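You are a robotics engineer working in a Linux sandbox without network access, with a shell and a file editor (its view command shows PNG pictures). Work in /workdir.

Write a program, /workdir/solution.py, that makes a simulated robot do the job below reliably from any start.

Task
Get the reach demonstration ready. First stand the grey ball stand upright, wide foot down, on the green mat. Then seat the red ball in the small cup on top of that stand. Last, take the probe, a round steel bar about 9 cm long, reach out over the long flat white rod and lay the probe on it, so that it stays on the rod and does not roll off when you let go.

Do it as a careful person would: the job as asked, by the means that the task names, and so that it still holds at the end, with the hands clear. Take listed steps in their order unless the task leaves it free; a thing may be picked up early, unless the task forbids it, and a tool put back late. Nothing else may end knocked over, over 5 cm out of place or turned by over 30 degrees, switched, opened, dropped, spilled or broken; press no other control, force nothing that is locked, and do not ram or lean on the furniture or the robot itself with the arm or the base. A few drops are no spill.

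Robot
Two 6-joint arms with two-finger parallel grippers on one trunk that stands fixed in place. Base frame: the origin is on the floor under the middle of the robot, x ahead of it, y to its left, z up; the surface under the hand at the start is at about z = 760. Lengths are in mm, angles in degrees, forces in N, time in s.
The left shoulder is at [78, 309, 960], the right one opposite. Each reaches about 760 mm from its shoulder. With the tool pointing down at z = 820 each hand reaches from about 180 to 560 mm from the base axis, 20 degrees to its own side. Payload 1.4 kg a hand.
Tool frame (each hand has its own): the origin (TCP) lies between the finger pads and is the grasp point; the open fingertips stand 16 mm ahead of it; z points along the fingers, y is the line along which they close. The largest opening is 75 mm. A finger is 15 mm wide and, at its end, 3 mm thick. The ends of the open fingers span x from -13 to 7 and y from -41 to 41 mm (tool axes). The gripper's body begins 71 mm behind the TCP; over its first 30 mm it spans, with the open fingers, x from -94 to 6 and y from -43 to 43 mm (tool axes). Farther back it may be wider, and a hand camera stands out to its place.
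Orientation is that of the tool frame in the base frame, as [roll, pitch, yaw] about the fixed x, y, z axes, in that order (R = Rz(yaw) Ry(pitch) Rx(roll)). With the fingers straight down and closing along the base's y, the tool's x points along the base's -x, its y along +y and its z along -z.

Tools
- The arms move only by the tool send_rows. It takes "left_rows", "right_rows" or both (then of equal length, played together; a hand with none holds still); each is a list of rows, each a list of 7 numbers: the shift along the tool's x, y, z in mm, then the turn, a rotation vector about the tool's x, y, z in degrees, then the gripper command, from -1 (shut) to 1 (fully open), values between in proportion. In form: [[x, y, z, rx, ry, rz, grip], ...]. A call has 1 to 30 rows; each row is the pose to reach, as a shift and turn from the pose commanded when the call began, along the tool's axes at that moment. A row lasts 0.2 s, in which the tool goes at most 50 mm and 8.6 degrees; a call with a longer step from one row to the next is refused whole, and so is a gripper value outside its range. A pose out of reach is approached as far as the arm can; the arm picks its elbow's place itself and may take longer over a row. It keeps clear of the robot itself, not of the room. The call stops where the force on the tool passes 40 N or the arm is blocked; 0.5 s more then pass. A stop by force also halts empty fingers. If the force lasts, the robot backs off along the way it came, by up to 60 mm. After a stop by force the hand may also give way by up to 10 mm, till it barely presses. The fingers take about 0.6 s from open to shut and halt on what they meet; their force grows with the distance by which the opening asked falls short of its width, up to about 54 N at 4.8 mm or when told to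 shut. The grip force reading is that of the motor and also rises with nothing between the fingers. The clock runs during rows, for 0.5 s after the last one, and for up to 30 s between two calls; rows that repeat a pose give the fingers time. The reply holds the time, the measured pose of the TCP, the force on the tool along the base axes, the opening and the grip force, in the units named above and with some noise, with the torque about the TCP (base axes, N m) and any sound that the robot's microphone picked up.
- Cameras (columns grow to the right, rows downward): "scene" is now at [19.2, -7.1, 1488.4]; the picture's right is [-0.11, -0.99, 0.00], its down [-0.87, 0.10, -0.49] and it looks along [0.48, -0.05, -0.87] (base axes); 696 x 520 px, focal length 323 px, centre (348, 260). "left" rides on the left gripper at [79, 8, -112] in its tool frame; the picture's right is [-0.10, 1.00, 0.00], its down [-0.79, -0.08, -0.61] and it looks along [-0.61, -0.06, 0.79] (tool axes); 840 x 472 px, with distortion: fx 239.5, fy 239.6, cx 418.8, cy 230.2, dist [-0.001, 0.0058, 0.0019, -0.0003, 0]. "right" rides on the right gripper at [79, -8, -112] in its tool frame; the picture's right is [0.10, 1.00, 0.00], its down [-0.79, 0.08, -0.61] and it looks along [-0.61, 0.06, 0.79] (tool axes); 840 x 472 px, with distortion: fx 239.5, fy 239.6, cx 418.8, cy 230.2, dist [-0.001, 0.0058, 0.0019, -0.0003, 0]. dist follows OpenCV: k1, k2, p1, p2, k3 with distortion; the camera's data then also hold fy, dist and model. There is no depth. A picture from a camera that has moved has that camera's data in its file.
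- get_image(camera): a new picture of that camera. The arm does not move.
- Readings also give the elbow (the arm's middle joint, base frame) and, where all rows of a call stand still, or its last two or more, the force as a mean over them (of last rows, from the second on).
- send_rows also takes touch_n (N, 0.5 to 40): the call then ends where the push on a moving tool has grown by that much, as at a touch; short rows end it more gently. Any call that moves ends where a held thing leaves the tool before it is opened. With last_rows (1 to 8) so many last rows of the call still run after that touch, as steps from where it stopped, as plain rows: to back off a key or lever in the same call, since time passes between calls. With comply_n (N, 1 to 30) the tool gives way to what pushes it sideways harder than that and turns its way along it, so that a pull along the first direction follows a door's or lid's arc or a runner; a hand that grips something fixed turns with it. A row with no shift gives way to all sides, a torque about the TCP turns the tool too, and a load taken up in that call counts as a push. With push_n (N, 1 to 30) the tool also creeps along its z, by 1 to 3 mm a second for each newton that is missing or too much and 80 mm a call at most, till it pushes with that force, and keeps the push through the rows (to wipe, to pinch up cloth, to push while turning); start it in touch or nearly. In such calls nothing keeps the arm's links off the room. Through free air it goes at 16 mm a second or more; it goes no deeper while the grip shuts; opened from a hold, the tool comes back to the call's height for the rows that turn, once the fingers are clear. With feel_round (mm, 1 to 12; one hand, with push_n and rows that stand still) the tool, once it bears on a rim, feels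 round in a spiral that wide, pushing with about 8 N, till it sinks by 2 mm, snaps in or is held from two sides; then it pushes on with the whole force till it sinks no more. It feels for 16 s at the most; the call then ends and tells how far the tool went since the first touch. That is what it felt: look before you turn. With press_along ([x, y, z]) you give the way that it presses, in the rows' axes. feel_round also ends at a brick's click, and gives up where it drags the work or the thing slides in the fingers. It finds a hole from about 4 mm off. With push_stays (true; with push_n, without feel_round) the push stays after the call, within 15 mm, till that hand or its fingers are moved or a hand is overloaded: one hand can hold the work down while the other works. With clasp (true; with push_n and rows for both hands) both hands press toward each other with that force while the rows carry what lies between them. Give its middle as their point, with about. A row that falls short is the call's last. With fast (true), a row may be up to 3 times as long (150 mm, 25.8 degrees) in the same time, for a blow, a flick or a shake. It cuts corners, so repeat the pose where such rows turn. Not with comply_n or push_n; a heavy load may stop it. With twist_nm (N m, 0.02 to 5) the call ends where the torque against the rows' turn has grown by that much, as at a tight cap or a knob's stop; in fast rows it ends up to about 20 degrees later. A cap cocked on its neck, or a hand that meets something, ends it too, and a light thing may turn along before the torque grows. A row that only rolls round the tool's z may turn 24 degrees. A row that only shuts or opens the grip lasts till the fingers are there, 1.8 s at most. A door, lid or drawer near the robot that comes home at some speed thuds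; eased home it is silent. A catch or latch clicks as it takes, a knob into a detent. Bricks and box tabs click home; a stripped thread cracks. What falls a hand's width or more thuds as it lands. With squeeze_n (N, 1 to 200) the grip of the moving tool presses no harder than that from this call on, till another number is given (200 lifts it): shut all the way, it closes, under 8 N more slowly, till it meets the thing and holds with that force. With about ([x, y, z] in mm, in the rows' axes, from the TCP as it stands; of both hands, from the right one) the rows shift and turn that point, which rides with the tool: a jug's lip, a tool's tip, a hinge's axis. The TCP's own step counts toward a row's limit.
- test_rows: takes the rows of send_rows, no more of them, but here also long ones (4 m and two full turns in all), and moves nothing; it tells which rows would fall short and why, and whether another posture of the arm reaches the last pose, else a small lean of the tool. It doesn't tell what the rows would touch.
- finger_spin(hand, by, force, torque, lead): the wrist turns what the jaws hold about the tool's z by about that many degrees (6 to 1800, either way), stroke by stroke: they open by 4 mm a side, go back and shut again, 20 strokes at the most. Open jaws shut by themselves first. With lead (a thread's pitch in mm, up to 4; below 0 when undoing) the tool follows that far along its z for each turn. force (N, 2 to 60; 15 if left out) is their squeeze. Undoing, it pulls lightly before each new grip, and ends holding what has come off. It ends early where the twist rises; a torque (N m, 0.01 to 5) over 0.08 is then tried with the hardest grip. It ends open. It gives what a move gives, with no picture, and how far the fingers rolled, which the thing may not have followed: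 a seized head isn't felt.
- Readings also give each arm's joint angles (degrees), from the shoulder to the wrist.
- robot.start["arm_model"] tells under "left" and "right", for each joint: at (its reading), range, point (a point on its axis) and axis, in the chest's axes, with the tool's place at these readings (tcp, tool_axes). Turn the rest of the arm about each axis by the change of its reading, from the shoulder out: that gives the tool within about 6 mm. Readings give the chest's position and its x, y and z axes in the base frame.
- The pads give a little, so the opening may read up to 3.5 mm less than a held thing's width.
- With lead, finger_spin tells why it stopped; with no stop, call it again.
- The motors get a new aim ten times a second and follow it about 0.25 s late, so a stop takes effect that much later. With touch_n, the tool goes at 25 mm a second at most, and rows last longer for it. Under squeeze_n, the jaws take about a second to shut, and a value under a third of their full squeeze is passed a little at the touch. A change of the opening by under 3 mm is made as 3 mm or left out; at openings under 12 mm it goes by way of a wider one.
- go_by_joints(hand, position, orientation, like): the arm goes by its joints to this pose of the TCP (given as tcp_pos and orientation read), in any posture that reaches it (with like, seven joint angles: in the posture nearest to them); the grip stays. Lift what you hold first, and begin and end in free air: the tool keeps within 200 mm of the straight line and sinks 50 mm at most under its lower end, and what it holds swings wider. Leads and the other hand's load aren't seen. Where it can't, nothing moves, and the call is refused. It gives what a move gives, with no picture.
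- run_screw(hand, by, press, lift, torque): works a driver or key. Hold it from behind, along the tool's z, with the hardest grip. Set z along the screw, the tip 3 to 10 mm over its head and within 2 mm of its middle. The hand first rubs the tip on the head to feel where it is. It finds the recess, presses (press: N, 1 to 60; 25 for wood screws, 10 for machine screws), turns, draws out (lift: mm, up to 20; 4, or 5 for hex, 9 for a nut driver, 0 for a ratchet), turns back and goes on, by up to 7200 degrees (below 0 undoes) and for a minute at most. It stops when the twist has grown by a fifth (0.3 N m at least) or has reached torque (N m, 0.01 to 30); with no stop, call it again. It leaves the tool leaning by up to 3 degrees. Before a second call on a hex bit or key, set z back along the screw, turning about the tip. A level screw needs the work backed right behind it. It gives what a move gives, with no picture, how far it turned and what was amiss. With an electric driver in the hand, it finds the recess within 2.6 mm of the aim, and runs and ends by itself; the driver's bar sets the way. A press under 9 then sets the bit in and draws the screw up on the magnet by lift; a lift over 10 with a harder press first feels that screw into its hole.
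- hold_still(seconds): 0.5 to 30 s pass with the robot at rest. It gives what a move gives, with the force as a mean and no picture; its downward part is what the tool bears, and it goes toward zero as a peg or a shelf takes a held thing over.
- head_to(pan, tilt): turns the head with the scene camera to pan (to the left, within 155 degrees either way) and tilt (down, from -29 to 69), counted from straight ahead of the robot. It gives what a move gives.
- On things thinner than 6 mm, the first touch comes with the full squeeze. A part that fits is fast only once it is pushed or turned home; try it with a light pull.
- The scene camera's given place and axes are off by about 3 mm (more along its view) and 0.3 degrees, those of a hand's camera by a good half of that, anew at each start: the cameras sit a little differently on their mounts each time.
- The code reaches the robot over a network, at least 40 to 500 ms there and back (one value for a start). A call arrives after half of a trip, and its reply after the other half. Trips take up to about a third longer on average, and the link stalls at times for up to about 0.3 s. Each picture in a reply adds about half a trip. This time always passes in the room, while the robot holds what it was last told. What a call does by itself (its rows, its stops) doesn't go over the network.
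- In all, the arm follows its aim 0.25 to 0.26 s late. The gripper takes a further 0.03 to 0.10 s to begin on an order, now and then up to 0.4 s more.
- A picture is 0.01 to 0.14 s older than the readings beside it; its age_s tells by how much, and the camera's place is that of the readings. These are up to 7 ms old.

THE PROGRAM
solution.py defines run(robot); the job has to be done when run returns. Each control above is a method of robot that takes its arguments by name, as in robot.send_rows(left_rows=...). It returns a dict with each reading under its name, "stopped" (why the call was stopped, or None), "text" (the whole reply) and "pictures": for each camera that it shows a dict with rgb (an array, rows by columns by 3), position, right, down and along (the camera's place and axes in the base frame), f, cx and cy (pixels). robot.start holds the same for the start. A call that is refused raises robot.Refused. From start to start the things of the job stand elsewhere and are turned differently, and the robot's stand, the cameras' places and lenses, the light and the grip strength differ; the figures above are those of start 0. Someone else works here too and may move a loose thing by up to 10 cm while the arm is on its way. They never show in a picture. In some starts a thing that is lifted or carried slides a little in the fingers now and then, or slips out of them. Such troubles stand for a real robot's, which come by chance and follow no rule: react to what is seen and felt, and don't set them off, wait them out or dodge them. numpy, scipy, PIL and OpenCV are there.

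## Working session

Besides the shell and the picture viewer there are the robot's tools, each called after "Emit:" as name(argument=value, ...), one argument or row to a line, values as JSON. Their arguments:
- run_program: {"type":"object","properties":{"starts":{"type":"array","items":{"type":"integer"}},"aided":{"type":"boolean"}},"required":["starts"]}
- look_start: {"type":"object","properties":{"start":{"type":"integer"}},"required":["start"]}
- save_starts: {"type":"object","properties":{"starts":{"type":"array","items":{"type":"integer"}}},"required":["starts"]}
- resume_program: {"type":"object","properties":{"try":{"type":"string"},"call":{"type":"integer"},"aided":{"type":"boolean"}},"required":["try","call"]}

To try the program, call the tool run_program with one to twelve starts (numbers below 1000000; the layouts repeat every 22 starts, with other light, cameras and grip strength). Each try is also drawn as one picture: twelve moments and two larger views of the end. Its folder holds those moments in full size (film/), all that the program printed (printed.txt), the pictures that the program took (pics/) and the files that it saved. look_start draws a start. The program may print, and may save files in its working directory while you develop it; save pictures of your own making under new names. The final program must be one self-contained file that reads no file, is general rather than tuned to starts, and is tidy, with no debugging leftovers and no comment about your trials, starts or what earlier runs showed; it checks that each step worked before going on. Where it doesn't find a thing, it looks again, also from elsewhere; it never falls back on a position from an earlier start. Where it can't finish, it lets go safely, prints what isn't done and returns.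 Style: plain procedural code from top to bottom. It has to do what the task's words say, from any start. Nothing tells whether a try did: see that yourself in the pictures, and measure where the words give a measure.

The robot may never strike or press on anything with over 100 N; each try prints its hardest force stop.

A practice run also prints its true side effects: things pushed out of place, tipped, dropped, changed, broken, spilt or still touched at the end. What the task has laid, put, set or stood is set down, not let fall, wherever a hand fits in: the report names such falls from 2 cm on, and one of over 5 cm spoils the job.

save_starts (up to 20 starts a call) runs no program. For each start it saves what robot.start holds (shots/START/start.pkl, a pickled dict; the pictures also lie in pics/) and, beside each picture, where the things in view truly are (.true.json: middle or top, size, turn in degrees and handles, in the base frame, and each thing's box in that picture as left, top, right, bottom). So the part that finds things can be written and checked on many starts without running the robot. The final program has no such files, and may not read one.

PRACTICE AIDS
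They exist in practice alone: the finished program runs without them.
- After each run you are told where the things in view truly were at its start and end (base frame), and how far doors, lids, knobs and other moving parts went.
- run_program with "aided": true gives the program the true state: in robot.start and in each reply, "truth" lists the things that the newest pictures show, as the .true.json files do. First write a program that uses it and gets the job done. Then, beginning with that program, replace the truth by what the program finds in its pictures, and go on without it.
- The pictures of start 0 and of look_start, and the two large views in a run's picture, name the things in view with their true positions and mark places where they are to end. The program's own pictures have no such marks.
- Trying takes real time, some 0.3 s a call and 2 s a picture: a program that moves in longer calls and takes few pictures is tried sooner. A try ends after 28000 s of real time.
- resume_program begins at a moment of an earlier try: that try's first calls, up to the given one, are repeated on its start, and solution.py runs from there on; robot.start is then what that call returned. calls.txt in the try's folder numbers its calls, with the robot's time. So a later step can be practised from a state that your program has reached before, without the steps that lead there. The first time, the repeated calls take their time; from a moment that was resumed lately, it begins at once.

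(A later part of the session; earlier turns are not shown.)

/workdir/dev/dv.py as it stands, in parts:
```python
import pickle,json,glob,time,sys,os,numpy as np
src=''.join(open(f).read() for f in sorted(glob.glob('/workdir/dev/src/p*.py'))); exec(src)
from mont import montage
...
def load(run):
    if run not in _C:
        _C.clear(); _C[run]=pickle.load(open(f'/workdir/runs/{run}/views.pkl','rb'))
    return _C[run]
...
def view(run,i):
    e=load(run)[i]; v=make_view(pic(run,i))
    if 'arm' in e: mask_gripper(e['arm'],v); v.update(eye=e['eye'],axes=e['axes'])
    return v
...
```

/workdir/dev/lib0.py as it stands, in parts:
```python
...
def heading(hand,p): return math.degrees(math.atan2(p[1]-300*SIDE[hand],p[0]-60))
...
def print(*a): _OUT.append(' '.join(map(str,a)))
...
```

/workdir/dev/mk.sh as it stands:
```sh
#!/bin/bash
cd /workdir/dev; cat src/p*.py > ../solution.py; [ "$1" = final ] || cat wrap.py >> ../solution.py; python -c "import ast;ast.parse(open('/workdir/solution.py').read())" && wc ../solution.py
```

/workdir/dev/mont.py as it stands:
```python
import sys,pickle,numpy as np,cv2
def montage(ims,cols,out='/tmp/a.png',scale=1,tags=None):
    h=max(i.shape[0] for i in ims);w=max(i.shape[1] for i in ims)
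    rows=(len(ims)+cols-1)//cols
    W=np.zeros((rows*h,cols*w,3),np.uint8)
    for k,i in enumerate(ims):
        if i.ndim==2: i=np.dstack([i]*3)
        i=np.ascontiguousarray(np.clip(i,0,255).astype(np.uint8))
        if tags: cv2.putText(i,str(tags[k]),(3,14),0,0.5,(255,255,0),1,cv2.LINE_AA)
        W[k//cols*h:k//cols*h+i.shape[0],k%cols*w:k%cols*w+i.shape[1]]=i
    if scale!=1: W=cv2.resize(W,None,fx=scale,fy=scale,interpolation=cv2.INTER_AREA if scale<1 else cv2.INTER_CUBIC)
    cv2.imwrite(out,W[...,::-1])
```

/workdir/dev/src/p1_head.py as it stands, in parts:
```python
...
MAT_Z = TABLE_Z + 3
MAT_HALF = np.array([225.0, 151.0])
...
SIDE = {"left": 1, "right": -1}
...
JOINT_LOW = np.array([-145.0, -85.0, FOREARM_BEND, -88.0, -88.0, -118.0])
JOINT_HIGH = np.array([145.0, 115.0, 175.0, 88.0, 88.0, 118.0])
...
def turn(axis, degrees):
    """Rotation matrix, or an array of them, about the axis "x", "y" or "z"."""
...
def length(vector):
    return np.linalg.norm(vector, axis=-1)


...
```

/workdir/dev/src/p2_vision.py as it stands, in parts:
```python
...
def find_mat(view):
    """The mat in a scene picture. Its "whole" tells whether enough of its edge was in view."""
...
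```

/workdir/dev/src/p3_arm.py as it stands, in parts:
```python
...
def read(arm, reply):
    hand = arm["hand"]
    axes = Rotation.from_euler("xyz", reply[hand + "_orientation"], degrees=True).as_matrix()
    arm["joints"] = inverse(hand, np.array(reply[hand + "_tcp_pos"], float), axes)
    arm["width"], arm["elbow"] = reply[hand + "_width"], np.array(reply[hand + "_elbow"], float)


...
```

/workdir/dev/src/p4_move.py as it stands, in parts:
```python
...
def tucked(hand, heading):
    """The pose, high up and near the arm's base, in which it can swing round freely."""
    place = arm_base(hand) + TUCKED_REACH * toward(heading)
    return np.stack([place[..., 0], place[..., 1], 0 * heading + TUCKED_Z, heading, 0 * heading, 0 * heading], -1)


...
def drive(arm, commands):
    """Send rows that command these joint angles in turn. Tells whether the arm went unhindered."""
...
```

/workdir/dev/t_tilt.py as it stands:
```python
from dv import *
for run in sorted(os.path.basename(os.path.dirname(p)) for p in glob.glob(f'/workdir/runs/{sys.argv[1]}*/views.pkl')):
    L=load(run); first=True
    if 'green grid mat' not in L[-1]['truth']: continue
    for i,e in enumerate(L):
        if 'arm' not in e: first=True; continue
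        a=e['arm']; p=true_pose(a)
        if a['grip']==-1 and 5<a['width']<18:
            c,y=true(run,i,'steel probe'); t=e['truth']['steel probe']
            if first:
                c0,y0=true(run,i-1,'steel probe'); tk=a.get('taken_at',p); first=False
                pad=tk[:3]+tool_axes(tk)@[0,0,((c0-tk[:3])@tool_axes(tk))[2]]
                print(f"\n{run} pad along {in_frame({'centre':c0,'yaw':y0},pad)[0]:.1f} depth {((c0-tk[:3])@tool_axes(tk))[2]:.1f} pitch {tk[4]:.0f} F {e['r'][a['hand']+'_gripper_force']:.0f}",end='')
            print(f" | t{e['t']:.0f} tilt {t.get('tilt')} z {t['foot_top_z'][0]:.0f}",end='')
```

View /tmp/a.png

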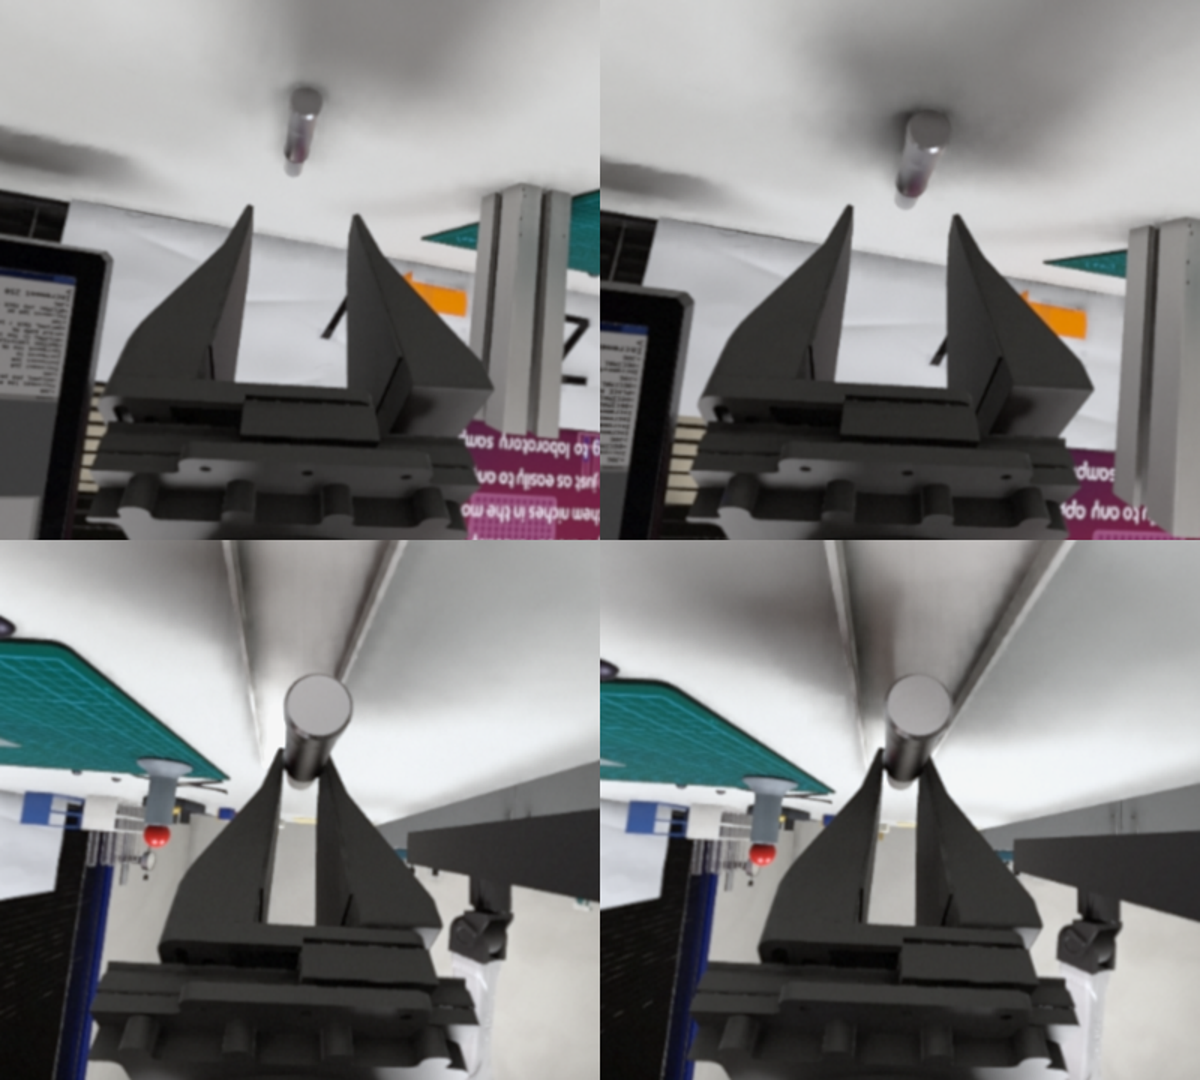

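```bash
cd /workdir/dev && python - <<'E'
s=open('t_tilt.py').read()
s=s.replace("""tilt {t.get('tilt')} z""","""slope {np.degrees(np.arcsin(np.clip((t['foot_top_z'][1]-t['foot_top_z'][0]-15)/84,-1,1))):.0f} z""")
open('t_tilt.py','w').write(s)
E
python t_tilt.py 01 | sed -E 's/pad along//'; echo
```

```text
012_start2  -12.2 depth -38.3 pitch 29 F 60 | t184 slope 4 z 779
012_start2  -10.4 depth -25.2 pitch 24 F 60 | t247 slope 3 z 780
012_start2  -9.4 depth -23.2 pitch 24 F 60 | t309 slope 5 z 779
012_start2  -13.4 depth -21.3 pitch 24 F 61 | t368 slope 4 z 780
012_start21  -382.3 depth 34.9 pitch -1 F 59 | t251 slope 2 z 774
012_start21  -407.0 depth -17.3 pitch 8 F 60 | t329 slope 6 z 772
012_start21  -417.6 depth 8.4 pitch 4 F 60 | t416 slope 6 z 772
012_start21  -388.4 depth 34.2 pitch -1 F 60 | t488 slope 5 z 772
012_start3  204.4 depth 31.6 pitch 4 F 59 | t187 slope 3 z 783
012_start3  205.4 depth 26.9 pitch 4 F 59 | t239 slope 4 z 782
012_start3  203.4 depth 26.7 pitch 4 F 59 | t292 slope 5 z 781
013_start0  -244.6 depth 59.6 pitch 5 F 54 | t241 slope 3 z 788 | t245 slope 3 z 775
013_start4  -260.8 depth -10.5 pitch 9 F 54 | t272 slope 5 z 783 | t274 slope 4 z 776
013_start6  -312.2 depth -18.0 pitch 14 F 53 | t206 slope 3 z 787 | t210 slope 1 z 778
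013_start7  204.1 depth 15.5 pitch 9 F 57 | t240 slope 3 z 785 | t246 slope 2 z 776
014_start10  1.1 depth 9.9 pitch 5 F 57 | t339 slope 1 z 787 | t342 slope 1 z 781
014_start11  -2.8 depth 11.7 pitch 20 F 59 | t259 slope 3 z 784 | t263 slope 3 z 774
014_start14  2.0 depth 19.1 pitch -20 F 51 | t240 slope 3 z 804 | t245 slope 3 z 776
014_start15  0.4 depth 12.4 pitch 10 F 55 | t212 slope 4 z 780 | t219 slope 4 z 776
014_start15  -1.5 depth 15.1 pitch -0 F 55 | t308 slope 5 z 786
014_start8  -0.6 depth 13.1 pitch 5 F 60 | t204 slope 6 z 783 | t207 slope 7 z 771
014_start9  0.3 depth 13.1 pitch 25 F 53 | t286 slope 3 z 785 | t290 slope 2 z 776
015_start16  -11.5 depth -3.2 pitch 45 F 58 | t258 slope 3 z 792 | t262 slope 3 z 776
015_start18  2.2 depth 12.2 pitch 15 F 57 | t212 slope 2 z 788 | t219 slope 2 z 779
015_start20  5.3 depth 9.3 pitch 15 F 50 | t260 slope 3 z 783 | t270 slope 3 z 771
015_start24  6.4 depth 9.3 pitch 30 F 60 | t241 slope 3 z 789 | t246 slope 3 z 777
015_start41  0.6 depth 9.3 pitch 10 F 56 | t168 slope 3 z 789 | t172 slope 3 z 777
```

```bash
cd /workdir/dev && cat > ed.py <<'E'
import glob
def sub(old,new,count=1):
    hits=[f for f in sorted(glob.glob('/workdir/dev/src/p*.py')) if old in open(f).read()]
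    assert len(hits)==1,(old,hits)
    s=open(hits[0]).read(); assert count==0 or s.count(old)==count,(old,s.count(old))
    open(hits[0],'w').write(s.replace(old,new))
E
python - <<'E'
from ed import sub
sub('''    """The mat in a scene picture. Its "whole" tells whether enough of its edge was in view."""''',
    '''    """The mat in a scene picture. Unless its "whole" is set, too little was in view for more than a guess."""''')
sub('''    mat = {"centre": np.r_[centre, MAT_Z], "yaw": yaw + 90 * (size[0] < size[1])}
''','''    mat = guess = {"centre": np.r_[centre, MAT_Z], "yaw": yaw + 90 * (size[0] < size[1]), "whole": False}
''')
sub('''        mat = {"centre": mat["centre"] + turn("z", mat["yaw"]) @ [dx, dy, 0], "yaw": mat["yaw"] + np.degrees(spin)}
''','''        mat = {"centre": mat["centre"] + turn("z", mat["yaw"]) @ [dx, dy, 0], "yaw": mat["yaw"] + np.degrees(spin), "whole": True}
''')
sub('''    mat["whole"] = sorted(sides)[1] > 30 and np.abs(np.sort(size) - 2 * np.sort(MAT_HALF)).max() < 30
    return mat
''','''    misfit = max(np.abs(np.sort(size) - 2 * np.sort(MAT_HALF)).max(), length(mat["centre"] - guess["centre"]))
    return mat if sorted(sides)[1] > 30 and misfit < 30 else guess
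''')
sub('''    read(arm, robot.start)
    return arm''','''    read(arm, robot.start)
    arm["command"] = arm["joints"]
    return arm''')
sub('''    """Go by the joints to the tucked pose at that heading."""
    hand, side = arm["hand"], SIDE[arm["hand"]]
    pose = tucked(hand, np.array(heading))
''','''    """Go by the joints to the tucked pose at that heading, or by rows where the robot finds no way."""
    robot, hand, side = arm["robot"], arm["hand"], SIDE[arm["hand"]]
    pose = tucked(hand, np.clip(heading, JOINT_LOW[0] + 10, JOINT_HIGH[0] - 10))
''')
sub('''    reply = arm["robot"].go_by_joints(hand=hand, position=pose[:3].tolist(), orientation=orientation.tolist(),
                                      like=[float(angle) for angle in like])
    read(arm, reply)
    arm["command"] = arm["joints"] if reply["stopped"] else joints
''','''    try:
        reply = robot.go_by_joints(hand=hand, position=pose[:3].tolist(), orientation=orientation.tolist(),
                                   like=[float(angle) for angle in like])
    except robot.Refused:
        drive(arm, [joints])
    else:
        read(arm, reply)
        arm["command"] = arm["joints"] if reply["stopped"] else joints
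''')
E
python - <<'E'
import sys; sys.path.insert(0,'/workdir/dev')
from dv import *
for run in sorted(os.path.basename(os.path.dirname(p)) for p in glob.glob(f'/workdir/runs/01[45]*/views.pkl')):
    L=load(run)
    print(run,[ (lambda m:(m['centre'][:2].round().tolist(),m['whole']))(find_mat(view(run,i))) for i in range(min(2,len(L)))])
E
./mk.sh
```

```text
014_start10 [([633.0, 62.0], False), ([633.0, 62.0], True)]
014_start11 [([636.0, 62.0], True), ([637.0, 62.0], True)]
014_start14 [([637.0, 8.0], True), ([637.0, 9.0], True)]
014_start15 [([632.0, 179.0], False), ([632.0, 160.0], True)]
014_start8 [([634.0, 162.0], True), ([634.0, 163.0], True)]
014_start9 [([639.0, -33.0], True), ([635.0, -34.0], True)]
015_start16 [([691.0, -37.0], True), ([689.0, -36.0], True)]
015_start18 [([693.0, 12.0], True), ([693.0, 13.0], True)]
015_start20 [([685.0, 158.0], True), ([685.0, 159.0], True)]
015_start24 [([690.0, -39.0], True), ([691.0, -39.0], True)]
015_start39 [([424.0, 438.0], False)]
015_start41 [([436.0, 502.0], False), ([487.0, 562.0], True)]
 1339  8739 66748 ../solution.py
```

Emit:
run_program(
  starts=[39,63,22,23,25,26,27,28,29,30],
  aided=true,
)

```text
start 39: the program ran to its end; ended at 223 s after 162 calls; force stops 0; side effects: none; picture: runs/016_start39/film.png
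truly, at the start (base frame, mm): grey ball stand middle [240.0, 452.0, 793.0], turned -45.0 degrees; green grid mat middle [513.0, 528.0, 761.0], turned -45.0 degrees; red ball middle [435.0, 432.0, 775.0], turned -11.0 degrees; ball stand cup top [238.0, 450.0, 819.0], turned -45.0 degrees; steel probe middle [621.0, 255.0, 768.0], turned -4.0 degrees; white rod middle [322.0, 244.0, 764.0], turned -49.0 degrees; paper letter x middle [255.0, 590.0, 762.0], turned -45.0 degrees
truly, at the end (base frame, mm): grey ball stand middle [396.0, 555.0, 794.0], turned -30.0 degrees; green grid mat middle [513.0, 528.0, 761.0], turned -45.0 degrees; red ball middle [396.0, 555.0, 834.0], turned 13.0 degrees; ball stand cup top [396.0, 555.0, 820.0], turned -30.0 degrees; steel probe middle [348.0, 200.0, 770.0], turned -49.0 degrees; white rod middle [322.0, 244.0, 764.0], turned -48.0 degrees; paper letter x middle [255.0, 590.0, 762.0], turned -45.0 degrees
truly, parts that move: media web key slides from 0 (shut) to 1 (open) mm: -0 at the start, -0 to -0 on the way, -0 at the end; ctrl key slides from 0 (shut) to 3 (open) mm: -0 at the start, -0 to -0 on the way, -0 at the end; shift key slides from 0 (shut) to 3 (open) mm: -0 at the start, -0 to -0 on the way, -0 at the end; fn key slides from 0 (shut) to 3 (open) mm: -0 at the start, -0 to -0 on the way, -0 at the end; caps key slides from 0 (shut) to 3 (open) mm: -0 at the start, -0 to -0 on the way, -0 at the end; alt key slides from 0 (shut) to 3 (open) mm: -0 at the start, -0 to -0 on the way, -0 at the end; letter z key slides from 0 (shut) to 3 (open) mm: -0 at the start, -0 to -0 on the way, -0 at the end; tab key slides from 0 (shut) to 3 (open) mm: -0 at the start, -0 to -0 on the way, -0 at the end
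Done: stand on the mat, ball in the cup, probe on the rod
t 222.5 pics 41 tries 3 stops 0

start 63: the program ran to its end; ended at 221 s after 155 calls; force stops 0; side effects: none; picture: runs/016_start63/film.png
truly, at the start (base frame, mm): grey ball stand middle [204.0, 487.0, 793.0], turned -45.0 degrees; green grid mat middle [478.0, 563.0, 761.0], turned -45.0 degrees; red ball middle [310.0, 507.0, 775.0], turned 70.0 degrees; steel probe middle [530.0, 177.0, 768.0], turned -16.0 degrees; white rod middle [331.0, 222.0, 764.0], turned 124.0 degrees; aluminium profile post middle [631.0, 470.0, 840.0], turned -43.0 degrees; paper letter x middle [220.0, 625.0, 762.0], turned -45.0 degrees; black notched shim middle [476.0, 616.0, 764.0], turned -45.0 degrees; ctrl key middle [614.0, -18.0, 785.0], slid to -0.0 (shut 0.0, open 3.0); shift key middle [627.0, -2.0, 787.0], slid to -0.0 (shut 0.0, open 3.0); caps key middle [629.0, 17.0, 788.0], slid to -0.0 (shut 0.0, open 3.0); tab key middle [632.0, 36.0, 790.0], slid to -0.0 (shut 0.0, open 3.0); grave key middle [634.0, 55.0, 791.0], slid to -0.0 (shut 0.0, open 3.0); esc key middle [641.0, 76.0, 793.0], slid to -0.0 (shut 0.0, open 3.0); one key middle [652.0, 49.0, 791.0], slid to -0.0 (shut 0.0, open 3.0); letter q key middle [655.0, 28.0, 790.0], slid to -0.0 (shut 0.0, open 3.0)
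truly, at the end (base frame, mm): grey ball stand middle [409.0, 378.0, 794.0], turned -29.0 degrees; green grid mat middle [478.0, 563.0, 761.0], turned -45.0 degrees; red ball middle [409.0, 378.0, 834.0], turned 69.0 degrees; ball stand cup top [409.0, 378.0, 820.0], turned -29.0 degrees; steel probe middle [339.0, 217.0, 770.0], turned -56.0 degrees; white rod middle [331.0, 223.0, 764.0], turned 124.0 degrees; paper letter x middle [220.0, 625.0, 762.0], turned -45.0 degrees
truly, parts that move: ctrl key slides from 0 (shut) to 3 (open) mm: -0 at the start, -0 to -0 on the way, -0 at the end; shift key slides from 0 (shut) to 3 (open) mm: -0 at the start, -0 to -0 on the way, -0 at the end; caps key slides from 0 (shut) to 3 (open) mm: -0 at the start, -0 to -0 on the way, -0 at the end; tab key slides from 0 (shut) to 3 (open) mm: -0 at the start, -0 to -0 on the way, -0 at the end; grave key slides from 0 (shut) to 3 (open) mm: -0 at the start, -0 to -0 on the way, -0 at the end; esc key slides from 0 (shut) to 3 (open) mm: -0 at the start, -0 to -0 on the way, -0 at the end; one key slides from 0 (shut) to 3 (open) mm: -0 at the start, -0 to -0 on the way, -0 at the end; letter q key slides from 0 (shut) to 3 (open) mm: -0 at the start, -0 to -0 on the way, -0 at the end
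Done: stand on the mat, ball in the cup, probe on the rod
t 220.7 pics 35 tries 4 stops 1

start 22: the program ran to its end; ended at 211 s after 152 calls; force stops 0; side effects: none; picture: runs/016_start22/film.png
truly, at the start (base frame, mm): grey ball stand middle [439.0, 100.0, 793.0], turned -90.0 degrees; green grid mat middle [686.0, -40.0, 761.0], turned -90.0 degrees; red ball middle [586.0, 14.0, 775.0], turned -124.0 degrees; ball stand cup top [437.0, 100.0, 819.0], turned -90.0 degrees; steel probe middle [539.0, -324.0, 768.0], turned -43.0 degrees; white rod middle [317.0, -149.0, 764.0], turned 99.0 degrees; blue cube middle [570.0, 550.0, 775.0], turned -79.0 degrees; yellow cube middle [590.0, 605.0, 775.0], turned -88.0 degrees; red cube middle [570.0, 660.0, 775.0], turned -97.0 degrees; yellow ball middle [653.0, 430.0, 777.0], turned -90.0 degrees; black ball tray middle [650.0, 430.0, 771.0], turned -86.0 degrees; paper letter x middle [548.0, 187.0, 762.0], turned -90.0 degrees; yellow wiping cloth middle [297.0, 818.0, 761.0], its own corners [[166.0, 935.0, 761.0], [178.0, 696.0, 762.0], [420.0, 706.0, 761.0], [408.0, 945.0, 761.0]], 100% lying open; blue ball middle [661.0, 390.0, 777.0], turned -90.0 degrees; esc key middle [457.0, -499.0, 793.0], slid to -0.0 (shut 0.0, open 3.0); media web key middle [485.0, -490.0, 793.0], slid to -0.0 (shut 0.0, open 1.0)
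truly, at the end (base frame, mm): grey ball stand middle [508.0, -78.0, 794.0], turned -105.0 degrees; green grid mat middle [686.0, -40.0, 761.0], turned -90.0 degrees; red ball middle [508.0, -78.0, 834.0], turned -76.0 degrees; ball stand cup top [508.0, -78.0, 820.0], turned -105.0 degrees; steel probe middle [332.0, -177.0, 770.0], turned -81.0 degrees; white rod middle [317.0, -149.0, 764.0], turned 99.0 degrees; ctrl key middle [371.0, -547.0, 785.0], slid to -0.0 (shut 0.0, open 3.0); fn key middle [383.0, -571.0, 785.0], slid to -0.0 (shut 0.0, open 3.0); shift key middle [392.0, -545.0, 787.0], slid to -0.0 (shut 0.0, open 3.0); caps key middle [406.0, -532.0, 788.0], slid to -0.0 (shut 0.0, open 3.0); alt key middle [394.0, -592.0, 785.0], slid to -0.0 (shut 0.0, open 3.0); letter z key middle [405.0, -573.0, 787.0], slid to -0.0 (shut 0.0, open 3.0); tab key middle [422.0, -522.0, 790.0], slid to -0.0 (shut 0.0, open 3.0); letter a key middle [418.0, -556.0, 788.0], slid to -0.0 (shut 0.0, open 3.0); letter x key middle [414.0, -590.0, 787.0], slid to -0.0 (shut 0.0, open 3.0); letter s key middle [427.0, -573.0, 788.0], slid to -0.0 (shut 0.0, open 3.0)
truly, parts that move: esc key slides from 0 (shut) to 3 (open) mm: -0 at the start, -0 to -0 on the way, -0 at the end; media web key slides from 0 (shut) to 1 (open) mm: -0 at the start, -0 to -0 on the way, -0 at the end; grave key slides from 0 (shut) to 3 (open) mm: -0 at the start, -0 to -0 on the way, -0 at the end; tab key slides from 0 (shut) to 3 (open) mm: -0 at the start, -0 to -0 on the way, -0 at the end; ctrl key slides from 0 (shut) to 3 (open) mm: -0 at the start, -0 to -0 on the way, -0 at the end; fn key slides from 0 (shut) to 3 (open) mm: -0 at the start, -0 to -0 on the way, -0 at the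 end; shift key slides from 0 (shut) to 3 (open) mm: -0 at the start, -0 to -0 on the way, -0 at the end; caps key slides from 0 (shut) to 3 (open) mm: -0 at the start, -0 to -0 on the way, -0 at the end
Done: stand on the mat, ball in the cup, probe on the rod
t 210.5 pics 35 tries 3 stops 0

start 23: the program ran to its end; ended at 289 s after 175 calls; force stops 0; side effects: none; picture: runs/016_start23/film.png
truly, at the start (base frame, mm): grey ball stand middle [389.0, 200.0, 793.0], turned -90.0 degrees; green grid mat middle [636.0, 60.0, 761.0], turned -90.0 degrees; red ball middle [547.0, 38.0, 775.0], turned 64.0 degrees; ball stand cup top [387.0, 200.0, 819.0], turned -90.0 degrees; steel probe middle [452.0, -170.0, 768.0], turned 41.0 degrees; white rod middle [274.0, -72.0, 764.0], turned -93.0 degrees; paper letter x middle [497.0, 287.0, 762.0], turned -90.0 degrees; esc key middle [407.0, -399.0, 793.0], slid to -0.0 (shut 0.0, open 3.0); grave key middle [387.0, -409.0, 791.0], slid to -0.0 (shut 0.0, open 3.0); media web key middle [435.0, -390.0, 793.0], slid to -0.0 (shut 0.0, open 1.0); tab key middle [372.0, -422.0, 790.0], slid to -0.0 (shut 0.0, open 3.0); caps key middle [356.0, -432.0, 788.0], slid to -0.0 (shut 0.0, open 3.0); one key middle [396.0, -426.0, 791.0], slid to -0.0 (shut 0.0, open 3.0); media mail key middle [444.0, -407.0, 793.0], slid to -0.0 (shut 0.0, open 1.0); ctrl key middle [322.0, -447.0, 785.0], slid to -0.0 (shut 0.0, open 3.0); shift key middle [342.0, -445.0, 787.0], slid to -0.0 (shut 0.0, open 3.0)
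truly, at the end (base frame, mm): grey ball stand middle [582.0, 154.0, 794.0], turned -90.0 degrees; green grid mat middle [636.0, 60.0, 761.0], turned -90.0 degrees; red ball middle [582.0, 154.0, 834.0], turned 48.0 degrees; ball stand cup top [582.0, 154.0, 820.0], turned -90.0 degrees; steel probe middle [268.0, -79.0, 770.0], turned 87.0 degrees; white rod middle [274.0, -72.0, 764.0], turned -93.0 degrees; ctrl key middle [322.0, -447.0, 785.0], slid to -0.0 (shut 0.0, open 3.0); fn key middle [333.0, -471.0, 785.0], slid to -0.0 (shut 0.0, open 3.0); alt key middle [344.0, -492.0, 785.0], slid to -0.0 (shut 0.0, open 3.0); shift key middle [342.0, -445.0, 787.0], slid to -0.0 (shut 0.0, open 3.0); letter z key middle [356.0, -473.0, 787.0], slid to -0.0 (shut 0.0, open 3.0); letter x key middle [364.0, -490.0, 787.0], slid to -0.0 (shut 0.0, open 3.0); caps key middle [356.0, -432.0, 788.0], slid to -0.0 (shut 0.0, open 3.0); letter a key middle [368.0, -456.0, 788.0], slid to -0.0 (shut 0.0, open 3.0); letter c key middle [373.0, -507.0, 787.0], slid to -0.0 (shut 0.0, open 3.0); letter s key middle [377.0, -473.0, 788.0], slid to -0.0 (shut 0.0, open 3.0)
truly, parts that move: esc key slides from 0 (shut) to 3 (open) mm: -0 at the start, -0 to -0 on the way, -0 at the end; grave key slides from 0 (shut) to 3 (open) mm: -0 at the start, -0 to -0 on the way, -0 at the end; media web key slides from 0 (shut) to 1 (open) mm: -0 at the start, -0 to -0 on the way, -0 at the end; tab key slides from 0 (shut) to 3 (open) mm: -0 at the start, -0 to -0 on the way, -0 at the end; caps key slides from 0 (shut) to 3 (open) mm: -0 at the start, -0 to -0 on the way, -0 at the end; one key slides from 0 (shut) to 3 (open) mm: -0 at the start, -0 to -0 on the way, -0 at the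 end; media mail key slides from 0 (shut) to 1 (open) mm: -0 at the start, -0 to -0 on the way, -0 at the end; ctrl key slides from 0 (shut) to 3 (open) mm: -0 at the start, -0 to -0 on the way, -0 at the end
Done: stand on the mat, ball in the cup, probe on the rod
t 288.7 pics 45 tries 3 stops 0

start 25: the program ran to its end; ended at 221 s after 158 calls; force stops 0; side effects: none; picture: runs/016_start25/film.png
truly, at the start (base frame, mm): grey ball stand middle [439.0, 150.0, 793.0], turned -90.0 degrees; green grid mat middle [686.0, 10.0, 761.0], turned -90.0 degrees; red ball middle [566.0, -56.0, 775.0], turned -89.0 degrees; ball stand cup top [437.0, 150.0, 819.0], turned -90.0 degrees; steel probe middle [495.0, -187.0, 768.0], turned -161.0 degrees; white rod middle [264.0, -149.0, 764.0], turned -85.0 degrees; paper letter x middle [548.0, 237.0, 762.0], turned -90.0 degrees; esc key middle [457.0, -449.0, 793.0], slid to -0.0 (shut 0.0, open 3.0); grave key middle [437.0, -459.0, 791.0], slid to -0.0 (shut 0.0, open 3.0); media web key middle [485.0, -440.0, 793.0], slid to -0.0 (shut 0.0, open 1.0); tab key middle [422.0, -472.0, 790.0], slid to -0.0 (shut 0.0, open 3.0); caps key middle [406.0, -482.0, 788.0], slid to -0.0 (shut 0.0, open 3.0); one key middle [446.0, -476.0, 791.0], slid to -0.0 (shut 0.0, open 3.0); ctrl key middle [371.0, -497.0, 785.0], slid to -0.0 (shut 0.0, open 3.0); shift key middle [392.0, -495.0, 787.0], slid to -0.0 (shut 0.0, open 3.0); media mail key middle [493.0, -457.0, 793.0], slid to -0.0 (shut 0.0, open 1.0)
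truly, at the end (base frame, mm): grey ball stand middle [509.0, 66.0, 794.0], turned -90.0 degrees; green grid mat middle [686.0, 10.0, 761.0], turned -90.0 degrees; red ball middle [509.0, 66.0, 834.0], turned -109.0 degrees; ball stand cup top [509.0, 66.0, 820.0], turned -90.0 degrees; steel probe middle [259.0, -146.0, 770.0], turned -86.0 degrees; white rod middle [262.0, -149.0, 764.0], turned -85.0 degrees; ctrl key middle [371.0, -497.0, 785.0], slid to -0.0 (shut 0.0, open 3.0); fn key middle [383.0, -521.0, 785.0], slid to -0.0 (shut 0.0, open 3.0); shift key middle [392.0, -495.0, 787.0], slid to -0.0 (shut 0.0, open 3.0); alt key middle [394.0, -542.0, 785.0], slid to -0.0 (shut 0.0, open 3.0); letter z key middle [405.0, -523.0, 787.0], slid to -0.0 (shut 0.0, open 3.0); caps key middle [406.0, -482.0, 788.0], slid to -0.0 (shut 0.0, open 3.0); letter x key middle [414.0, -540.0, 787.0], slid to -0.0 (shut 0.0, open 3.0); letter a key middle [418.0, -506.0, 788.0], slid to -0.0 (shut 0.0, open 3.0); tab key middle [422.0, -472.0, 790.0], slid to -0.0 (shut 0.0, open 3.0); letter s key middle [427.0, -523.0, 788.0], slid to -0.0 (shut 0.0, open 3.0)
truly, parts that move: esc key slides from 0 (shut) to 3 (open) mm: -0 at the start, -0 to -0 on the way, -0 at the end; grave key slides from 0 (shut) to 3 (open) mm: -0 at the start, -0 to -0 on the way, -0 at the end; media web key slides from 0 (shut) to 1 (open) mm: -0 at the start, -0 to -0 on the way, -0 at the end; tab key slides from 0 (shut) to 3 (open) mm: -0 at the start, -0 to -0 on the way, -0 at the end; caps key slides from 0 (shut) to 3 (open) mm: -0 at the start, -0 to -0 on the way, -0 at the end; one key slides from 0 (shut) to 3 (open) mm: -0 at the start, -0 to -0 on the way, -0 at the end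; ctrl key slides from 0 (shut) to 3 (open) mm: -0 at the start, -0 to -0 on the way, -0 at the end; shift key slides from 0 (shut) to 3 (open) mm: -0 at the start, -0 to -0 on the way, -0 at the end
Done: stand on the mat, ball in the cup, probe on the rod
t 220.9 pics 40 tries 3 stops 0

start 26: the program ran to its end; ended at 235 s after 162 calls; force stops 0; side effects: none; picture: runs/016_start26/film.png
truly, at the start (base frame, mm): grey ball stand middle [389.0, 150.0, 793.0], turned -90.0 degrees; green grid mat middle [636.0, 10.0, 761.0], turned -90.0 degrees; red ball middle [444.0, -5.0, 775.0], turned 84.0 degrees; ball stand cup top [387.0, 150.0, 819.0], turned -90.0 degrees; steel probe middle [572.0, -315.0, 768.0], turned 168.0 degrees; white rod middle [235.0, -3.0, 764.0], turned -104.0 degrees; paper letter x middle [498.0, 237.0, 762.0], turned -90.0 degrees; esc key middle [407.0, -449.0, 793.0], slid to -0.0 (shut 0.0, open 3.0); media web key middle [435.0, -440.0, 793.0], slid to -0.0 (shut 0.0, open 1.0); grave key middle [387.0, -459.0, 791.0], slid to -0.0 (shut 0.0, open 3.0); tab key middle [372.0, -472.0, 790.0], slid to -0.0 (shut 0.0, open 3.0); media mail key middle [443.0, -457.0, 793.0], slid to -0.0 (shut 0.0, open 1.0); caps key middle [356.0, -482.0, 788.0], slid to -0.0 (shut 0.0, open 3.0); one key middle [396.0, -476.0, 791.0], slid to -0.0 (shut 0.0, open 3.0); aluminium profile post middle [678.0, -164.0, 840.0], turned -88.0 degrees; shift key middle [342.0, -495.0, 787.0], slid to -0.0 (shut 0.0, open 3.0)
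truly, at the end (base frame, mm): grey ball stand middle [499.0, 102.0, 794.0], turned -86.0 degrees; green grid mat middle [636.0, 10.0, 761.0], turned -90.0 degrees; red ball middle [499.0, 102.0, 834.0], turned 69.0 degrees; ball stand cup top [499.0, 102.0, 820.0], turned -86.0 degrees; steel probe middle [251.0, 68.0, 770.0], turned -104.0 degrees; white rod middle [236.0, -3.0, 764.0], turned -104.0 degrees; ctrl key middle [321.0, -497.0, 785.0], slid to -0.0 (shut 0.0, open 3.0); fn key middle [333.0, -521.0, 785.0], slid to -0.0 (shut 0.0, open 3.0); shift key middle [342.0, -495.0, 787.0], slid to -0.0 (shut 0.0, open 3.0); alt key middle [344.0, -542.0, 785.0], slid to -0.0 (shut 0.0, open 3.0); letter z key middle [355.0, -523.0, 787.0], slid to -0.0 (shut 0.0, open 3.0); caps key middle [356.0, -482.0, 788.0], slid to -0.0 (shut 0.0, open 3.0); letter a key middle [368.0, -506.0, 788.0], slid to -0.0 (shut 0.0, open 3.0); letter x key middle [364.0, -540.0, 787.0], slid to -0.0 (shut 0.0, open 3.0); tab key middle [372.0, -472.0, 790.0], slid to -0.0 (shut 0.0, open 3.0); letter s key middle [377.0, -523.0, 788.0], slid to -0.0 (shut 0.0, open 3.0)
truly, parts that move: esc key slides from 0 (shut) to 3 (open) mm: -0 at the start, -0 to -0 on the way, -0 at the end; media web key slides from 0 (shut) to 1 (open) mm: -0 at the start, -0 to -0 on the way, -0 at the end; grave key slides from 0 (shut) to 3 (open) mm: -0 at the start, -0 to -0 on the way, -0 at the end; tab key slides from 0 (shut) to 3 (open) mm: -0 at the start, -0 to -0 on the way, -0 at the end; media mail key slides from 0 (shut) to 1 (open) mm: -0 at the start, -0 to -0 on the way, -0 at the end; caps key slides from 0 (shut) to 3 (open) mm: -0 at the start, -0 to -0 on the way, -0 at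 the end; one key slides from 0 (shut) to 3 (open) mm: -0 at the start, -0 to -0 on the way, -0 at the end; shift key slides from 0 (shut) to 3 (open) mm: -0 at the start, -0 to -0 on the way, -0 at the end
Done: stand on the mat, ball in the cup, probe on the rod
t 234.6 pics 39 tries 4 stops 0

start 27: the program ran to its end; ended at 250 s after 158 calls; force stops 0; side effects: none; picture: runs/016_start27/film.png
truly, at the start (base frame, mm): grey ball stand middle [389.0, 150.0, 793.0], turned -90.0 degrees; green grid mat middle [636.0, 10.0, 761.0], turned -90.0 degrees; red ball middle [510.0, -9.0, 775.0], turned 76.0 degrees; ball stand cup top [387.0, 150.0, 819.0], turned -90.0 degrees; steel probe middle [565.0, -261.0, 768.0], turned 125.0 degrees; white rod middle [293.0, -118.0, 764.0], turned 88.0 degrees; paper letter x middle [498.0, 237.0, 762.0], turned -90.0 degrees; esc key middle [407.0, -449.0, 793.0], slid to -0.0 (shut 0.0, open 3.0); media web key middle [435.0, -440.0, 793.0], slid to -0.0 (shut 0.0, open 1.0); grave key middle [387.0, -459.0, 791.0], slid to -0.0 (shut 0.0, open 3.0); tab key middle [372.0, -472.0, 790.0], slid to -0.0 (shut 0.0, open 3.0); caps key middle [356.0, -482.0, 788.0], slid to -0.0 (shut 0.0, open 3.0); media mail key middle [443.0, -457.0, 793.0], slid to -0.0 (shut 0.0, open 1.0); one key middle [396.0, -476.0, 791.0], slid to -0.0 (shut 0.0, open 3.0); shift key middle [342.0, -495.0, 787.0], slid to -0.0 (shut 0.0, open 3.0); ctrl key middle [321.0, -497.0, 785.0], slid to -0.0 (shut 0.0, open 3.0)
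truly, at the end (base frame, mm): grey ball stand middle [459.0, 106.0, 794.0], turned -89.0 degrees; green grid mat middle [636.0, 10.0, 761.0], turned -90.0 degrees; red ball middle [459.0, 106.0, 834.0], turned 75.0 degrees; ball stand cup top [459.0, 106.0, 820.0], turned -89.0 degrees; steel probe middle [304.0, -124.0, 770.0], turned -92.0 degrees; white rod middle [293.0, -118.0, 764.0], turned 88.0 degrees; ctrl key middle [321.0, -497.0, 785.0], slid to -0.0 (shut 0.0, open 3.0); fn key middle [333.0, -521.0, 785.0], slid to -0.0 (shut 0.0, open 3.0); shift key middle [342.0, -495.0, 787.0], slid to -0.0 (shut 0.0, open 3.0); alt key middle [344.0, -542.0, 785.0], slid to -0.0 (shut 0.0, open 3.0); letter z key middle [355.0, -523.0, 787.0], slid to -0.0 (shut 0.0, open 3.0); caps key middle [356.0, -482.0, 788.0], slid to -0.0 (shut 0.0, open 3.0); letter a key middle [368.0, -506.0, 788.0], slid to -0.0 (shut 0.0, open 3.0); letter x key middle [364.0, -540.0, 787.0], slid to -0.0 (shut 0.0, open 3.0); tab key middle [372.0, -472.0, 790.0], slid to -0.0 (shut 0.0, open 3.0); letter s key middle [377.0, -523.0, 788.0], slid to -0.0 (shut 0.0, open 3.0)
truly, parts that move: esc key slides from 0 (shut) to 3 (open) mm: -0 at the start, -0 to -0 on the way, -0 at the end; media web key slides from 0 (shut) to 1 (open) mm: -0 at the start, -0 to -0 on the way, -0 at the end; grave key slides from 0 (shut) to 3 (open) mm: -0 at the start, -0 to -0 on the way, -0 at the end; tab key slides from 0 (shut) to 3 (open) mm: -0 at the start, -0 to -0 on the way, -0 at the end; caps key slides from 0 (shut) to 3 (open) mm: -0 at the start, -0 to -0 on the way, -0 at the end; media mail key slides from 0 (shut) to 1 (open) mm: -0 at the start, -0 to -0 on the way, -0 at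 the end; one key slides from 0 (shut) to 3 (open) mm: -0 at the start, -0 to -0 on the way, -0 at the end; shift key slides from 0 (shut) to 3 (open) mm: -0 at the start, -0 to -0 on the way, -0 at the end
Done: stand on the mat, ball in the cup, probe on the rod
t 249.4 pics 39 tries 3 stops 0

start 28: the program ran to its end; ended at 221 s after 148 calls; force stops 0; side effects: none; picture: runs/016_start28/film.png
truly, at the start (base frame, mm): grey ball stand middle [389.0, 150.0, 793.0], turned -90.0 degrees; green grid mat middle [636.0, 10.0, 761.0], turned -90.0 degrees; red ball middle [566.0, 70.0, 775.0], turned -64.0 degrees; ball stand cup top [387.0, 150.0, 819.0], turned -90.0 degrees; steel probe middle [600.0, -300.0, 768.0], turned 1.0 degrees; white rod middle [284.0, -86.0, 764.0], turned -87.0 degrees; esc key middle [407.0, -449.0, 793.0], slid to -0.0 (shut 0.0, open 3.0); media web key middle [435.0, -440.0, 793.0], slid to -0.0 (shut 0.0, open 1.0); grave key middle [387.0, -459.0, 791.0], slid to -0.0 (shut 0.0, open 3.0); tab key middle [372.0, -472.0, 790.0], slid to -0.0 (shut 0.0, open 3.0); caps key middle [356.0, -482.0, 788.0], slid to -0.0 (shut 0.0, open 3.0); media mail key middle [443.0, -457.0, 793.0], slid to -0.0 (shut 0.0, open 1.0); one key middle [396.0, -476.0, 791.0], slid to -0.0 (shut 0.0, open 3.0); blue cube middle [520.0, 600.0, 775.0], turned -79.0 degrees; shift key middle [342.0, -495.0, 787.0], slid to -0.0 (shut 0.0, open 3.0); ctrl key middle [321.0, -497.0, 785.0], slid to -0.0 (shut 0.0, open 3.0)
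truly, at the end (base frame, mm): grey ball stand middle [458.0, -17.0, 794.0], turned -93.0 degrees; green grid mat middle [636.0, 10.0, 761.0], turned -90.0 degrees; red ball middle [458.0, -17.0, 834.0], turned -79.0 degrees; ball stand cup top [458.0, -17.0, 820.0], turned -93.0 degrees; steel probe middle [284.0, -91.0, 770.0], turned 94.0 degrees; white rod middle [284.0, -86.0, 764.0], turned -87.0 degrees; ctrl key middle [321.0, -497.0, 785.0], slid to -0.0 (shut 0.0, open 3.0); fn key middle [333.0, -521.0, 785.0], slid to -0.0 (shut 0.0, open 3.0); shift key middle [342.0, -495.0, 787.0], slid to -0.0 (shut 0.0, open 3.0); alt key middle [344.0, -542.0, 785.0], slid to -0.0 (shut 0.0, open 3.0); caps key middle [356.0, -482.0, 788.0], slid to -0.0 (shut 0.0, open 3.0); letter z key middle [355.0, -523.0, 787.0], slid to -0.0 (shut 0.0, open 3.0); letter a key middle [368.0, -506.0, 788.0], slid to -0.0 (shut 0.0, open 3.0); letter x key middle [364.0, -540.0, 787.0], slid to -0.0 (shut 0.0, open 3.0); tab key middle [372.0, -472.0, 790.0], slid to -0.0 (shut 0.0, open 3.0); letter s key middle [377.0, -523.0, 788.0], slid to -0.0 (shut 0.0, open 3.0)
truly, parts that move: esc key slides from 0 (shut) to 3 (open) mm: -0 at the start, -0 to -0 on the way, -0 at the end; media web key slides from 0 (shut) to 1 (open) mm: -0 at the start, -0 to -0 on the way, -0 at the end; grave key slides from 0 (shut) to 3 (open) mm: -0 at the start, -0 to -0 on the way, -0 at the end; tab key slides from 0 (shut) to 3 (open) mm: -0 at the start, -0 to -0 on the way, -0 at the end; caps key slides from 0 (shut) to 3 (open) mm: -0 at the start, -0 to -0 on the way, -0 at the end; media mail key slides from 0 (shut) to 1 (open) mm: -0 at the start, -0 to -0 on the way, -0 at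 the end; one key slides from 0 (shut) to 3 (open) mm: -0 at the start, -0 to -0 on the way, -0 at the end; shift key slides from 0 (shut) to 3 (open) mm: -0 at the start, -0 to -0 on the way, -0 at the end
Done: stand on the mat, ball in the cup, probe on the rod
t 221.1 pics 32 tries 3 stops 0

start 29: the program ran to its end; ended at 246 s after 144 calls; force stops 0; side effects: none; picture: runs/016_start29/film.png
truly, at the start (base frame, mm): grey ball stand middle [439.0, 300.0, 793.0], turned -90.0 degrees; green grid mat middle [686.0, 160.0, 761.0], turned -90.0 degrees; red ball middle [606.0, 274.0, 775.0], turned -133.0 degrees; ball stand cup top [437.0, 300.0, 819.0], turned -90.0 degrees; steel probe middle [534.0, -49.0, 768.0], turned 116.0 degrees; white rod middle [352.0, 118.0, 764.0], turned 93.0 degrees; paper letter x middle [548.0, 387.0, 762.0], turned -90.0 degrees; grave key middle [437.0, -309.0, 791.0], slid to -0.0 (shut 0.0, open 3.0); esc key middle [457.0, -299.0, 793.0], slid to -0.0 (shut 0.0, open 3.0); tab key middle [422.0, -322.0, 790.0], slid to -0.0 (shut 0.0, open 3.0); caps key middle [406.0, -332.0, 788.0], slid to -0.0 (shut 0.0, open 3.0); media web key middle [485.0, -290.0, 793.0], slid to -0.0 (shut 0.0, open 1.0); ctrl key middle [371.0, -347.0, 785.0], slid to -0.0 (shut 0.0, open 3.0); shift key middle [392.0, -345.0, 787.0], slid to -0.0 (shut 0.0, open 3.0); one key middle [446.0, -326.0, 791.0], slid to -0.0 (shut 0.0, open 3.0); media mail key middle [493.0, -307.0, 793.0], slid to -0.0 (shut 0.0, open 1.0)
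truly, at the end (base frame, mm): grey ball stand middle [508.0, 152.0, 794.0], turned -105.0 degrees; green grid mat middle [686.0, 160.0, 761.0], turned -90.0 degrees; red ball middle [508.0, 152.0, 834.0], turned 179.0 degrees; ball stand cup top [508.0, 152.0, 820.0], turned -105.0 degrees; steel probe middle [357.0, 51.0, 770.0], turned 93.0 degrees; white rod middle [352.0, 118.0, 764.0], turned 93.0 degrees; alt key middle [394.0, -392.0, 785.0], slid to -0.0 (shut 0.0, open 3.0); fn key middle [383.0, -371.0, 785.0], slid to -0.0 (shut 0.0, open 3.0); ctrl key middle [371.0, -347.0, 785.0], slid to -0.0 (shut 0.0, open 3.0); space key middle [429.0, -462.0, 785.0], slid to -0.0 (shut 0.0, open 3.0); letter x key middle [414.0, -390.0, 787.0], slid to -0.0 (shut 0.0, open 3.0); letter z key middle [405.0, -373.0, 787.0], slid to -0.0 (shut 0.0, open 3.0); letter c key middle [423.0, -407.0, 787.0], slid to -0.0 (shut 0.0, open 3.0); letter v key middle [431.0, -424.0, 787.0], slid to -0.0 (shut 0.0, open 3.0); shift key middle [392.0, -345.0, 787.0], slid to -0.0 (shut 0.0, open 3.0); letter b key middle [440.0, -441.0, 787.0], slid to -0.0 (shut 0.0, open 3.0)
truly, parts that move: grave key slides from 0 (shut) to 3 (open) mm: -0 at the start, -0 to -0 on the way, -0 at the end; esc key slides from 0 (shut) to 3 (open) mm: -0 at the start, -0 to -0 on the way, -0 at the end; tab key slides from 0 (shut) to 3 (open) mm: -0 at the start, -0 to -0 on the way, -0 at the end; caps key slides from 0 (shut) to 3 (open) mm: -0 at the start, -0 to -0 on the way, -0 at the end; media web key slides from 0 (shut) to 1 (open) mm: -0 at the start, -0 to -0 on the way, -0 at the end; ctrl key slides from 0 (shut) to 3 (open) mm: -0 at the start, -0 to -0 on the way, -0 at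 the end; shift key slides from 0 (shut) to 3 (open) mm: -0 at the start, -0 to -0 on the way, -0 at the end; one key slides from 0 (shut) to 3 (open) mm: -0 at the start, -0 to -0 on the way, -0 at the end
Done: stand on the mat, ball in the cup, probe on the rod
t 245.8 pics 36 tries 3 stops 0

start 30: the program ran to its end; ended at 216 s after 149 calls; force stops 0; side effects: none; picture: runs/016_start30/film.png
truly, at the start (base frame, mm): grey ball stand middle [389.0, 300.0, 793.0], turned -90.0 degrees; green grid mat middle [636.0, 160.0, 761.0], turned -90.0 degrees; red ball middle [451.0, 226.0, 775.0], turned 36.0 degrees; ball stand cup top [387.0, 300.0, 819.0], turned -90.0 degrees; steel probe middle [556.0, -83.0, 768.0], turned 109.0 degrees; white rod middle [303.0, 133.0, 764.0], turned 84.0 degrees; esc key middle [407.0, -299.0, 793.0], slid to -0.0 (shut 0.0, open 3.0); grave key middle [387.0, -309.0, 791.0], slid to -0.0 (shut 0.0, open 3.0); media web key middle [435.0, -290.0, 793.0], slid to -0.0 (shut 0.0, open 1.0); tab key middle [372.0, -322.0, 790.0], slid to -0.0 (shut 0.0, open 3.0); caps key middle [356.0, -332.0, 788.0], slid to -0.0 (shut 0.0, open 3.0); one key middle [396.0, -326.0, 791.0], slid to -0.0 (shut 0.0, open 3.0); media mail key middle [443.0, -307.0, 793.0], slid to -0.0 (shut 0.0, open 1.0); ctrl key middle [321.0, -347.0, 785.0], slid to -0.0 (shut 0.0, open 3.0); shift key middle [342.0, -345.0, 787.0], slid to -0.0 (shut 0.0, open 3.0); letter q key middle [383.0, -343.0, 790.0], slid to -0.0 (shut 0.0, open 3.0)
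truly, at the end (base frame, mm): grey ball stand middle [574.0, 249.0, 794.0], turned -90.0 degrees; green grid mat middle [636.0, 160.0, 761.0], turned -90.0 degrees; red ball middle [574.0, 249.0, 834.0], turned 64.0 degrees; ball stand cup top [574.0, 249.0, 820.0], turned -90.0 degrees; steel probe middle [301.0, 97.0, 770.0], turned 84.0 degrees; white rod middle [303.0, 133.0, 764.0], turned 84.0 degrees; alt key middle [344.0, -392.0, 785.0], slid to -0.0 (shut 0.0, open 3.0); fn key middle [333.0, -371.0, 785.0], slid to -0.0 (shut 0.0, open 3.0); ctrl key middle [321.0, -347.0, 785.0], slid to -0.0 (shut 0.0, open 3.0); space key middle [379.0, -462.0, 785.0], slid to -0.0 (shut 0.0, open 3.0); letter x key middle [364.0, -390.0, 787.0], slid to -0.0 (shut 0.0, open 3.0); letter c key middle [373.0, -407.0, 787.0], slid to -0.0 (shut 0.0, open 3.0); letter z key middle [355.0, -373.0, 787.0], slid to -0.0 (shut 0.0, open 3.0); letter v key middle [381.0, -424.0, 787.0], slid to -0.0 (shut 0.0, open 3.0); letter b key middle [390.0, -441.0, 787.0], slid to -0.0 (shut 0.0, open 3.0); shift key middle [342.0, -345.0, 787.0], slid to -0.0 (shut 0.0, open 3.0)
truly, parts that move: esc key slides from 0 (shut) to 3 (open) mm: -0 at the start, -0 to -0 on the way, -0 at the end; grave key slides from 0 (shut) to 3 (open) mm: -0 at the start, -0 to -0 on the way, -0 at the end; media web key slides from 0 (shut) to 1 (open) mm: -0 at the start, -0 to -0 on the way, -0 at the end; tab key slides from 0 (shut) to 3 (open) mm: -0 at the start, -0 to -0 on the way, -0 at the end; caps key slides from 0 (shut) to 3 (open) mm: -0 at the start, -0 to -0 on the way, -0 at the end; one key slides from 0 (shut) to 3 (open) mm: -0 at the start, -0 to -0 on the way, -0 at the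 end; media mail key slides from 0 (shut) to 1 (open) mm: -0 at the start, -0 to -0 on the way, -0 at the end; ctrl key slides from 0 (shut) to 3 (open) mm: -0 at the start, -0 to -0 on the way, -0 at the end
Done: stand on the mat, ball in the cup, probe on the rod
t 216.2 pics 31 tries 3 stops 0
```

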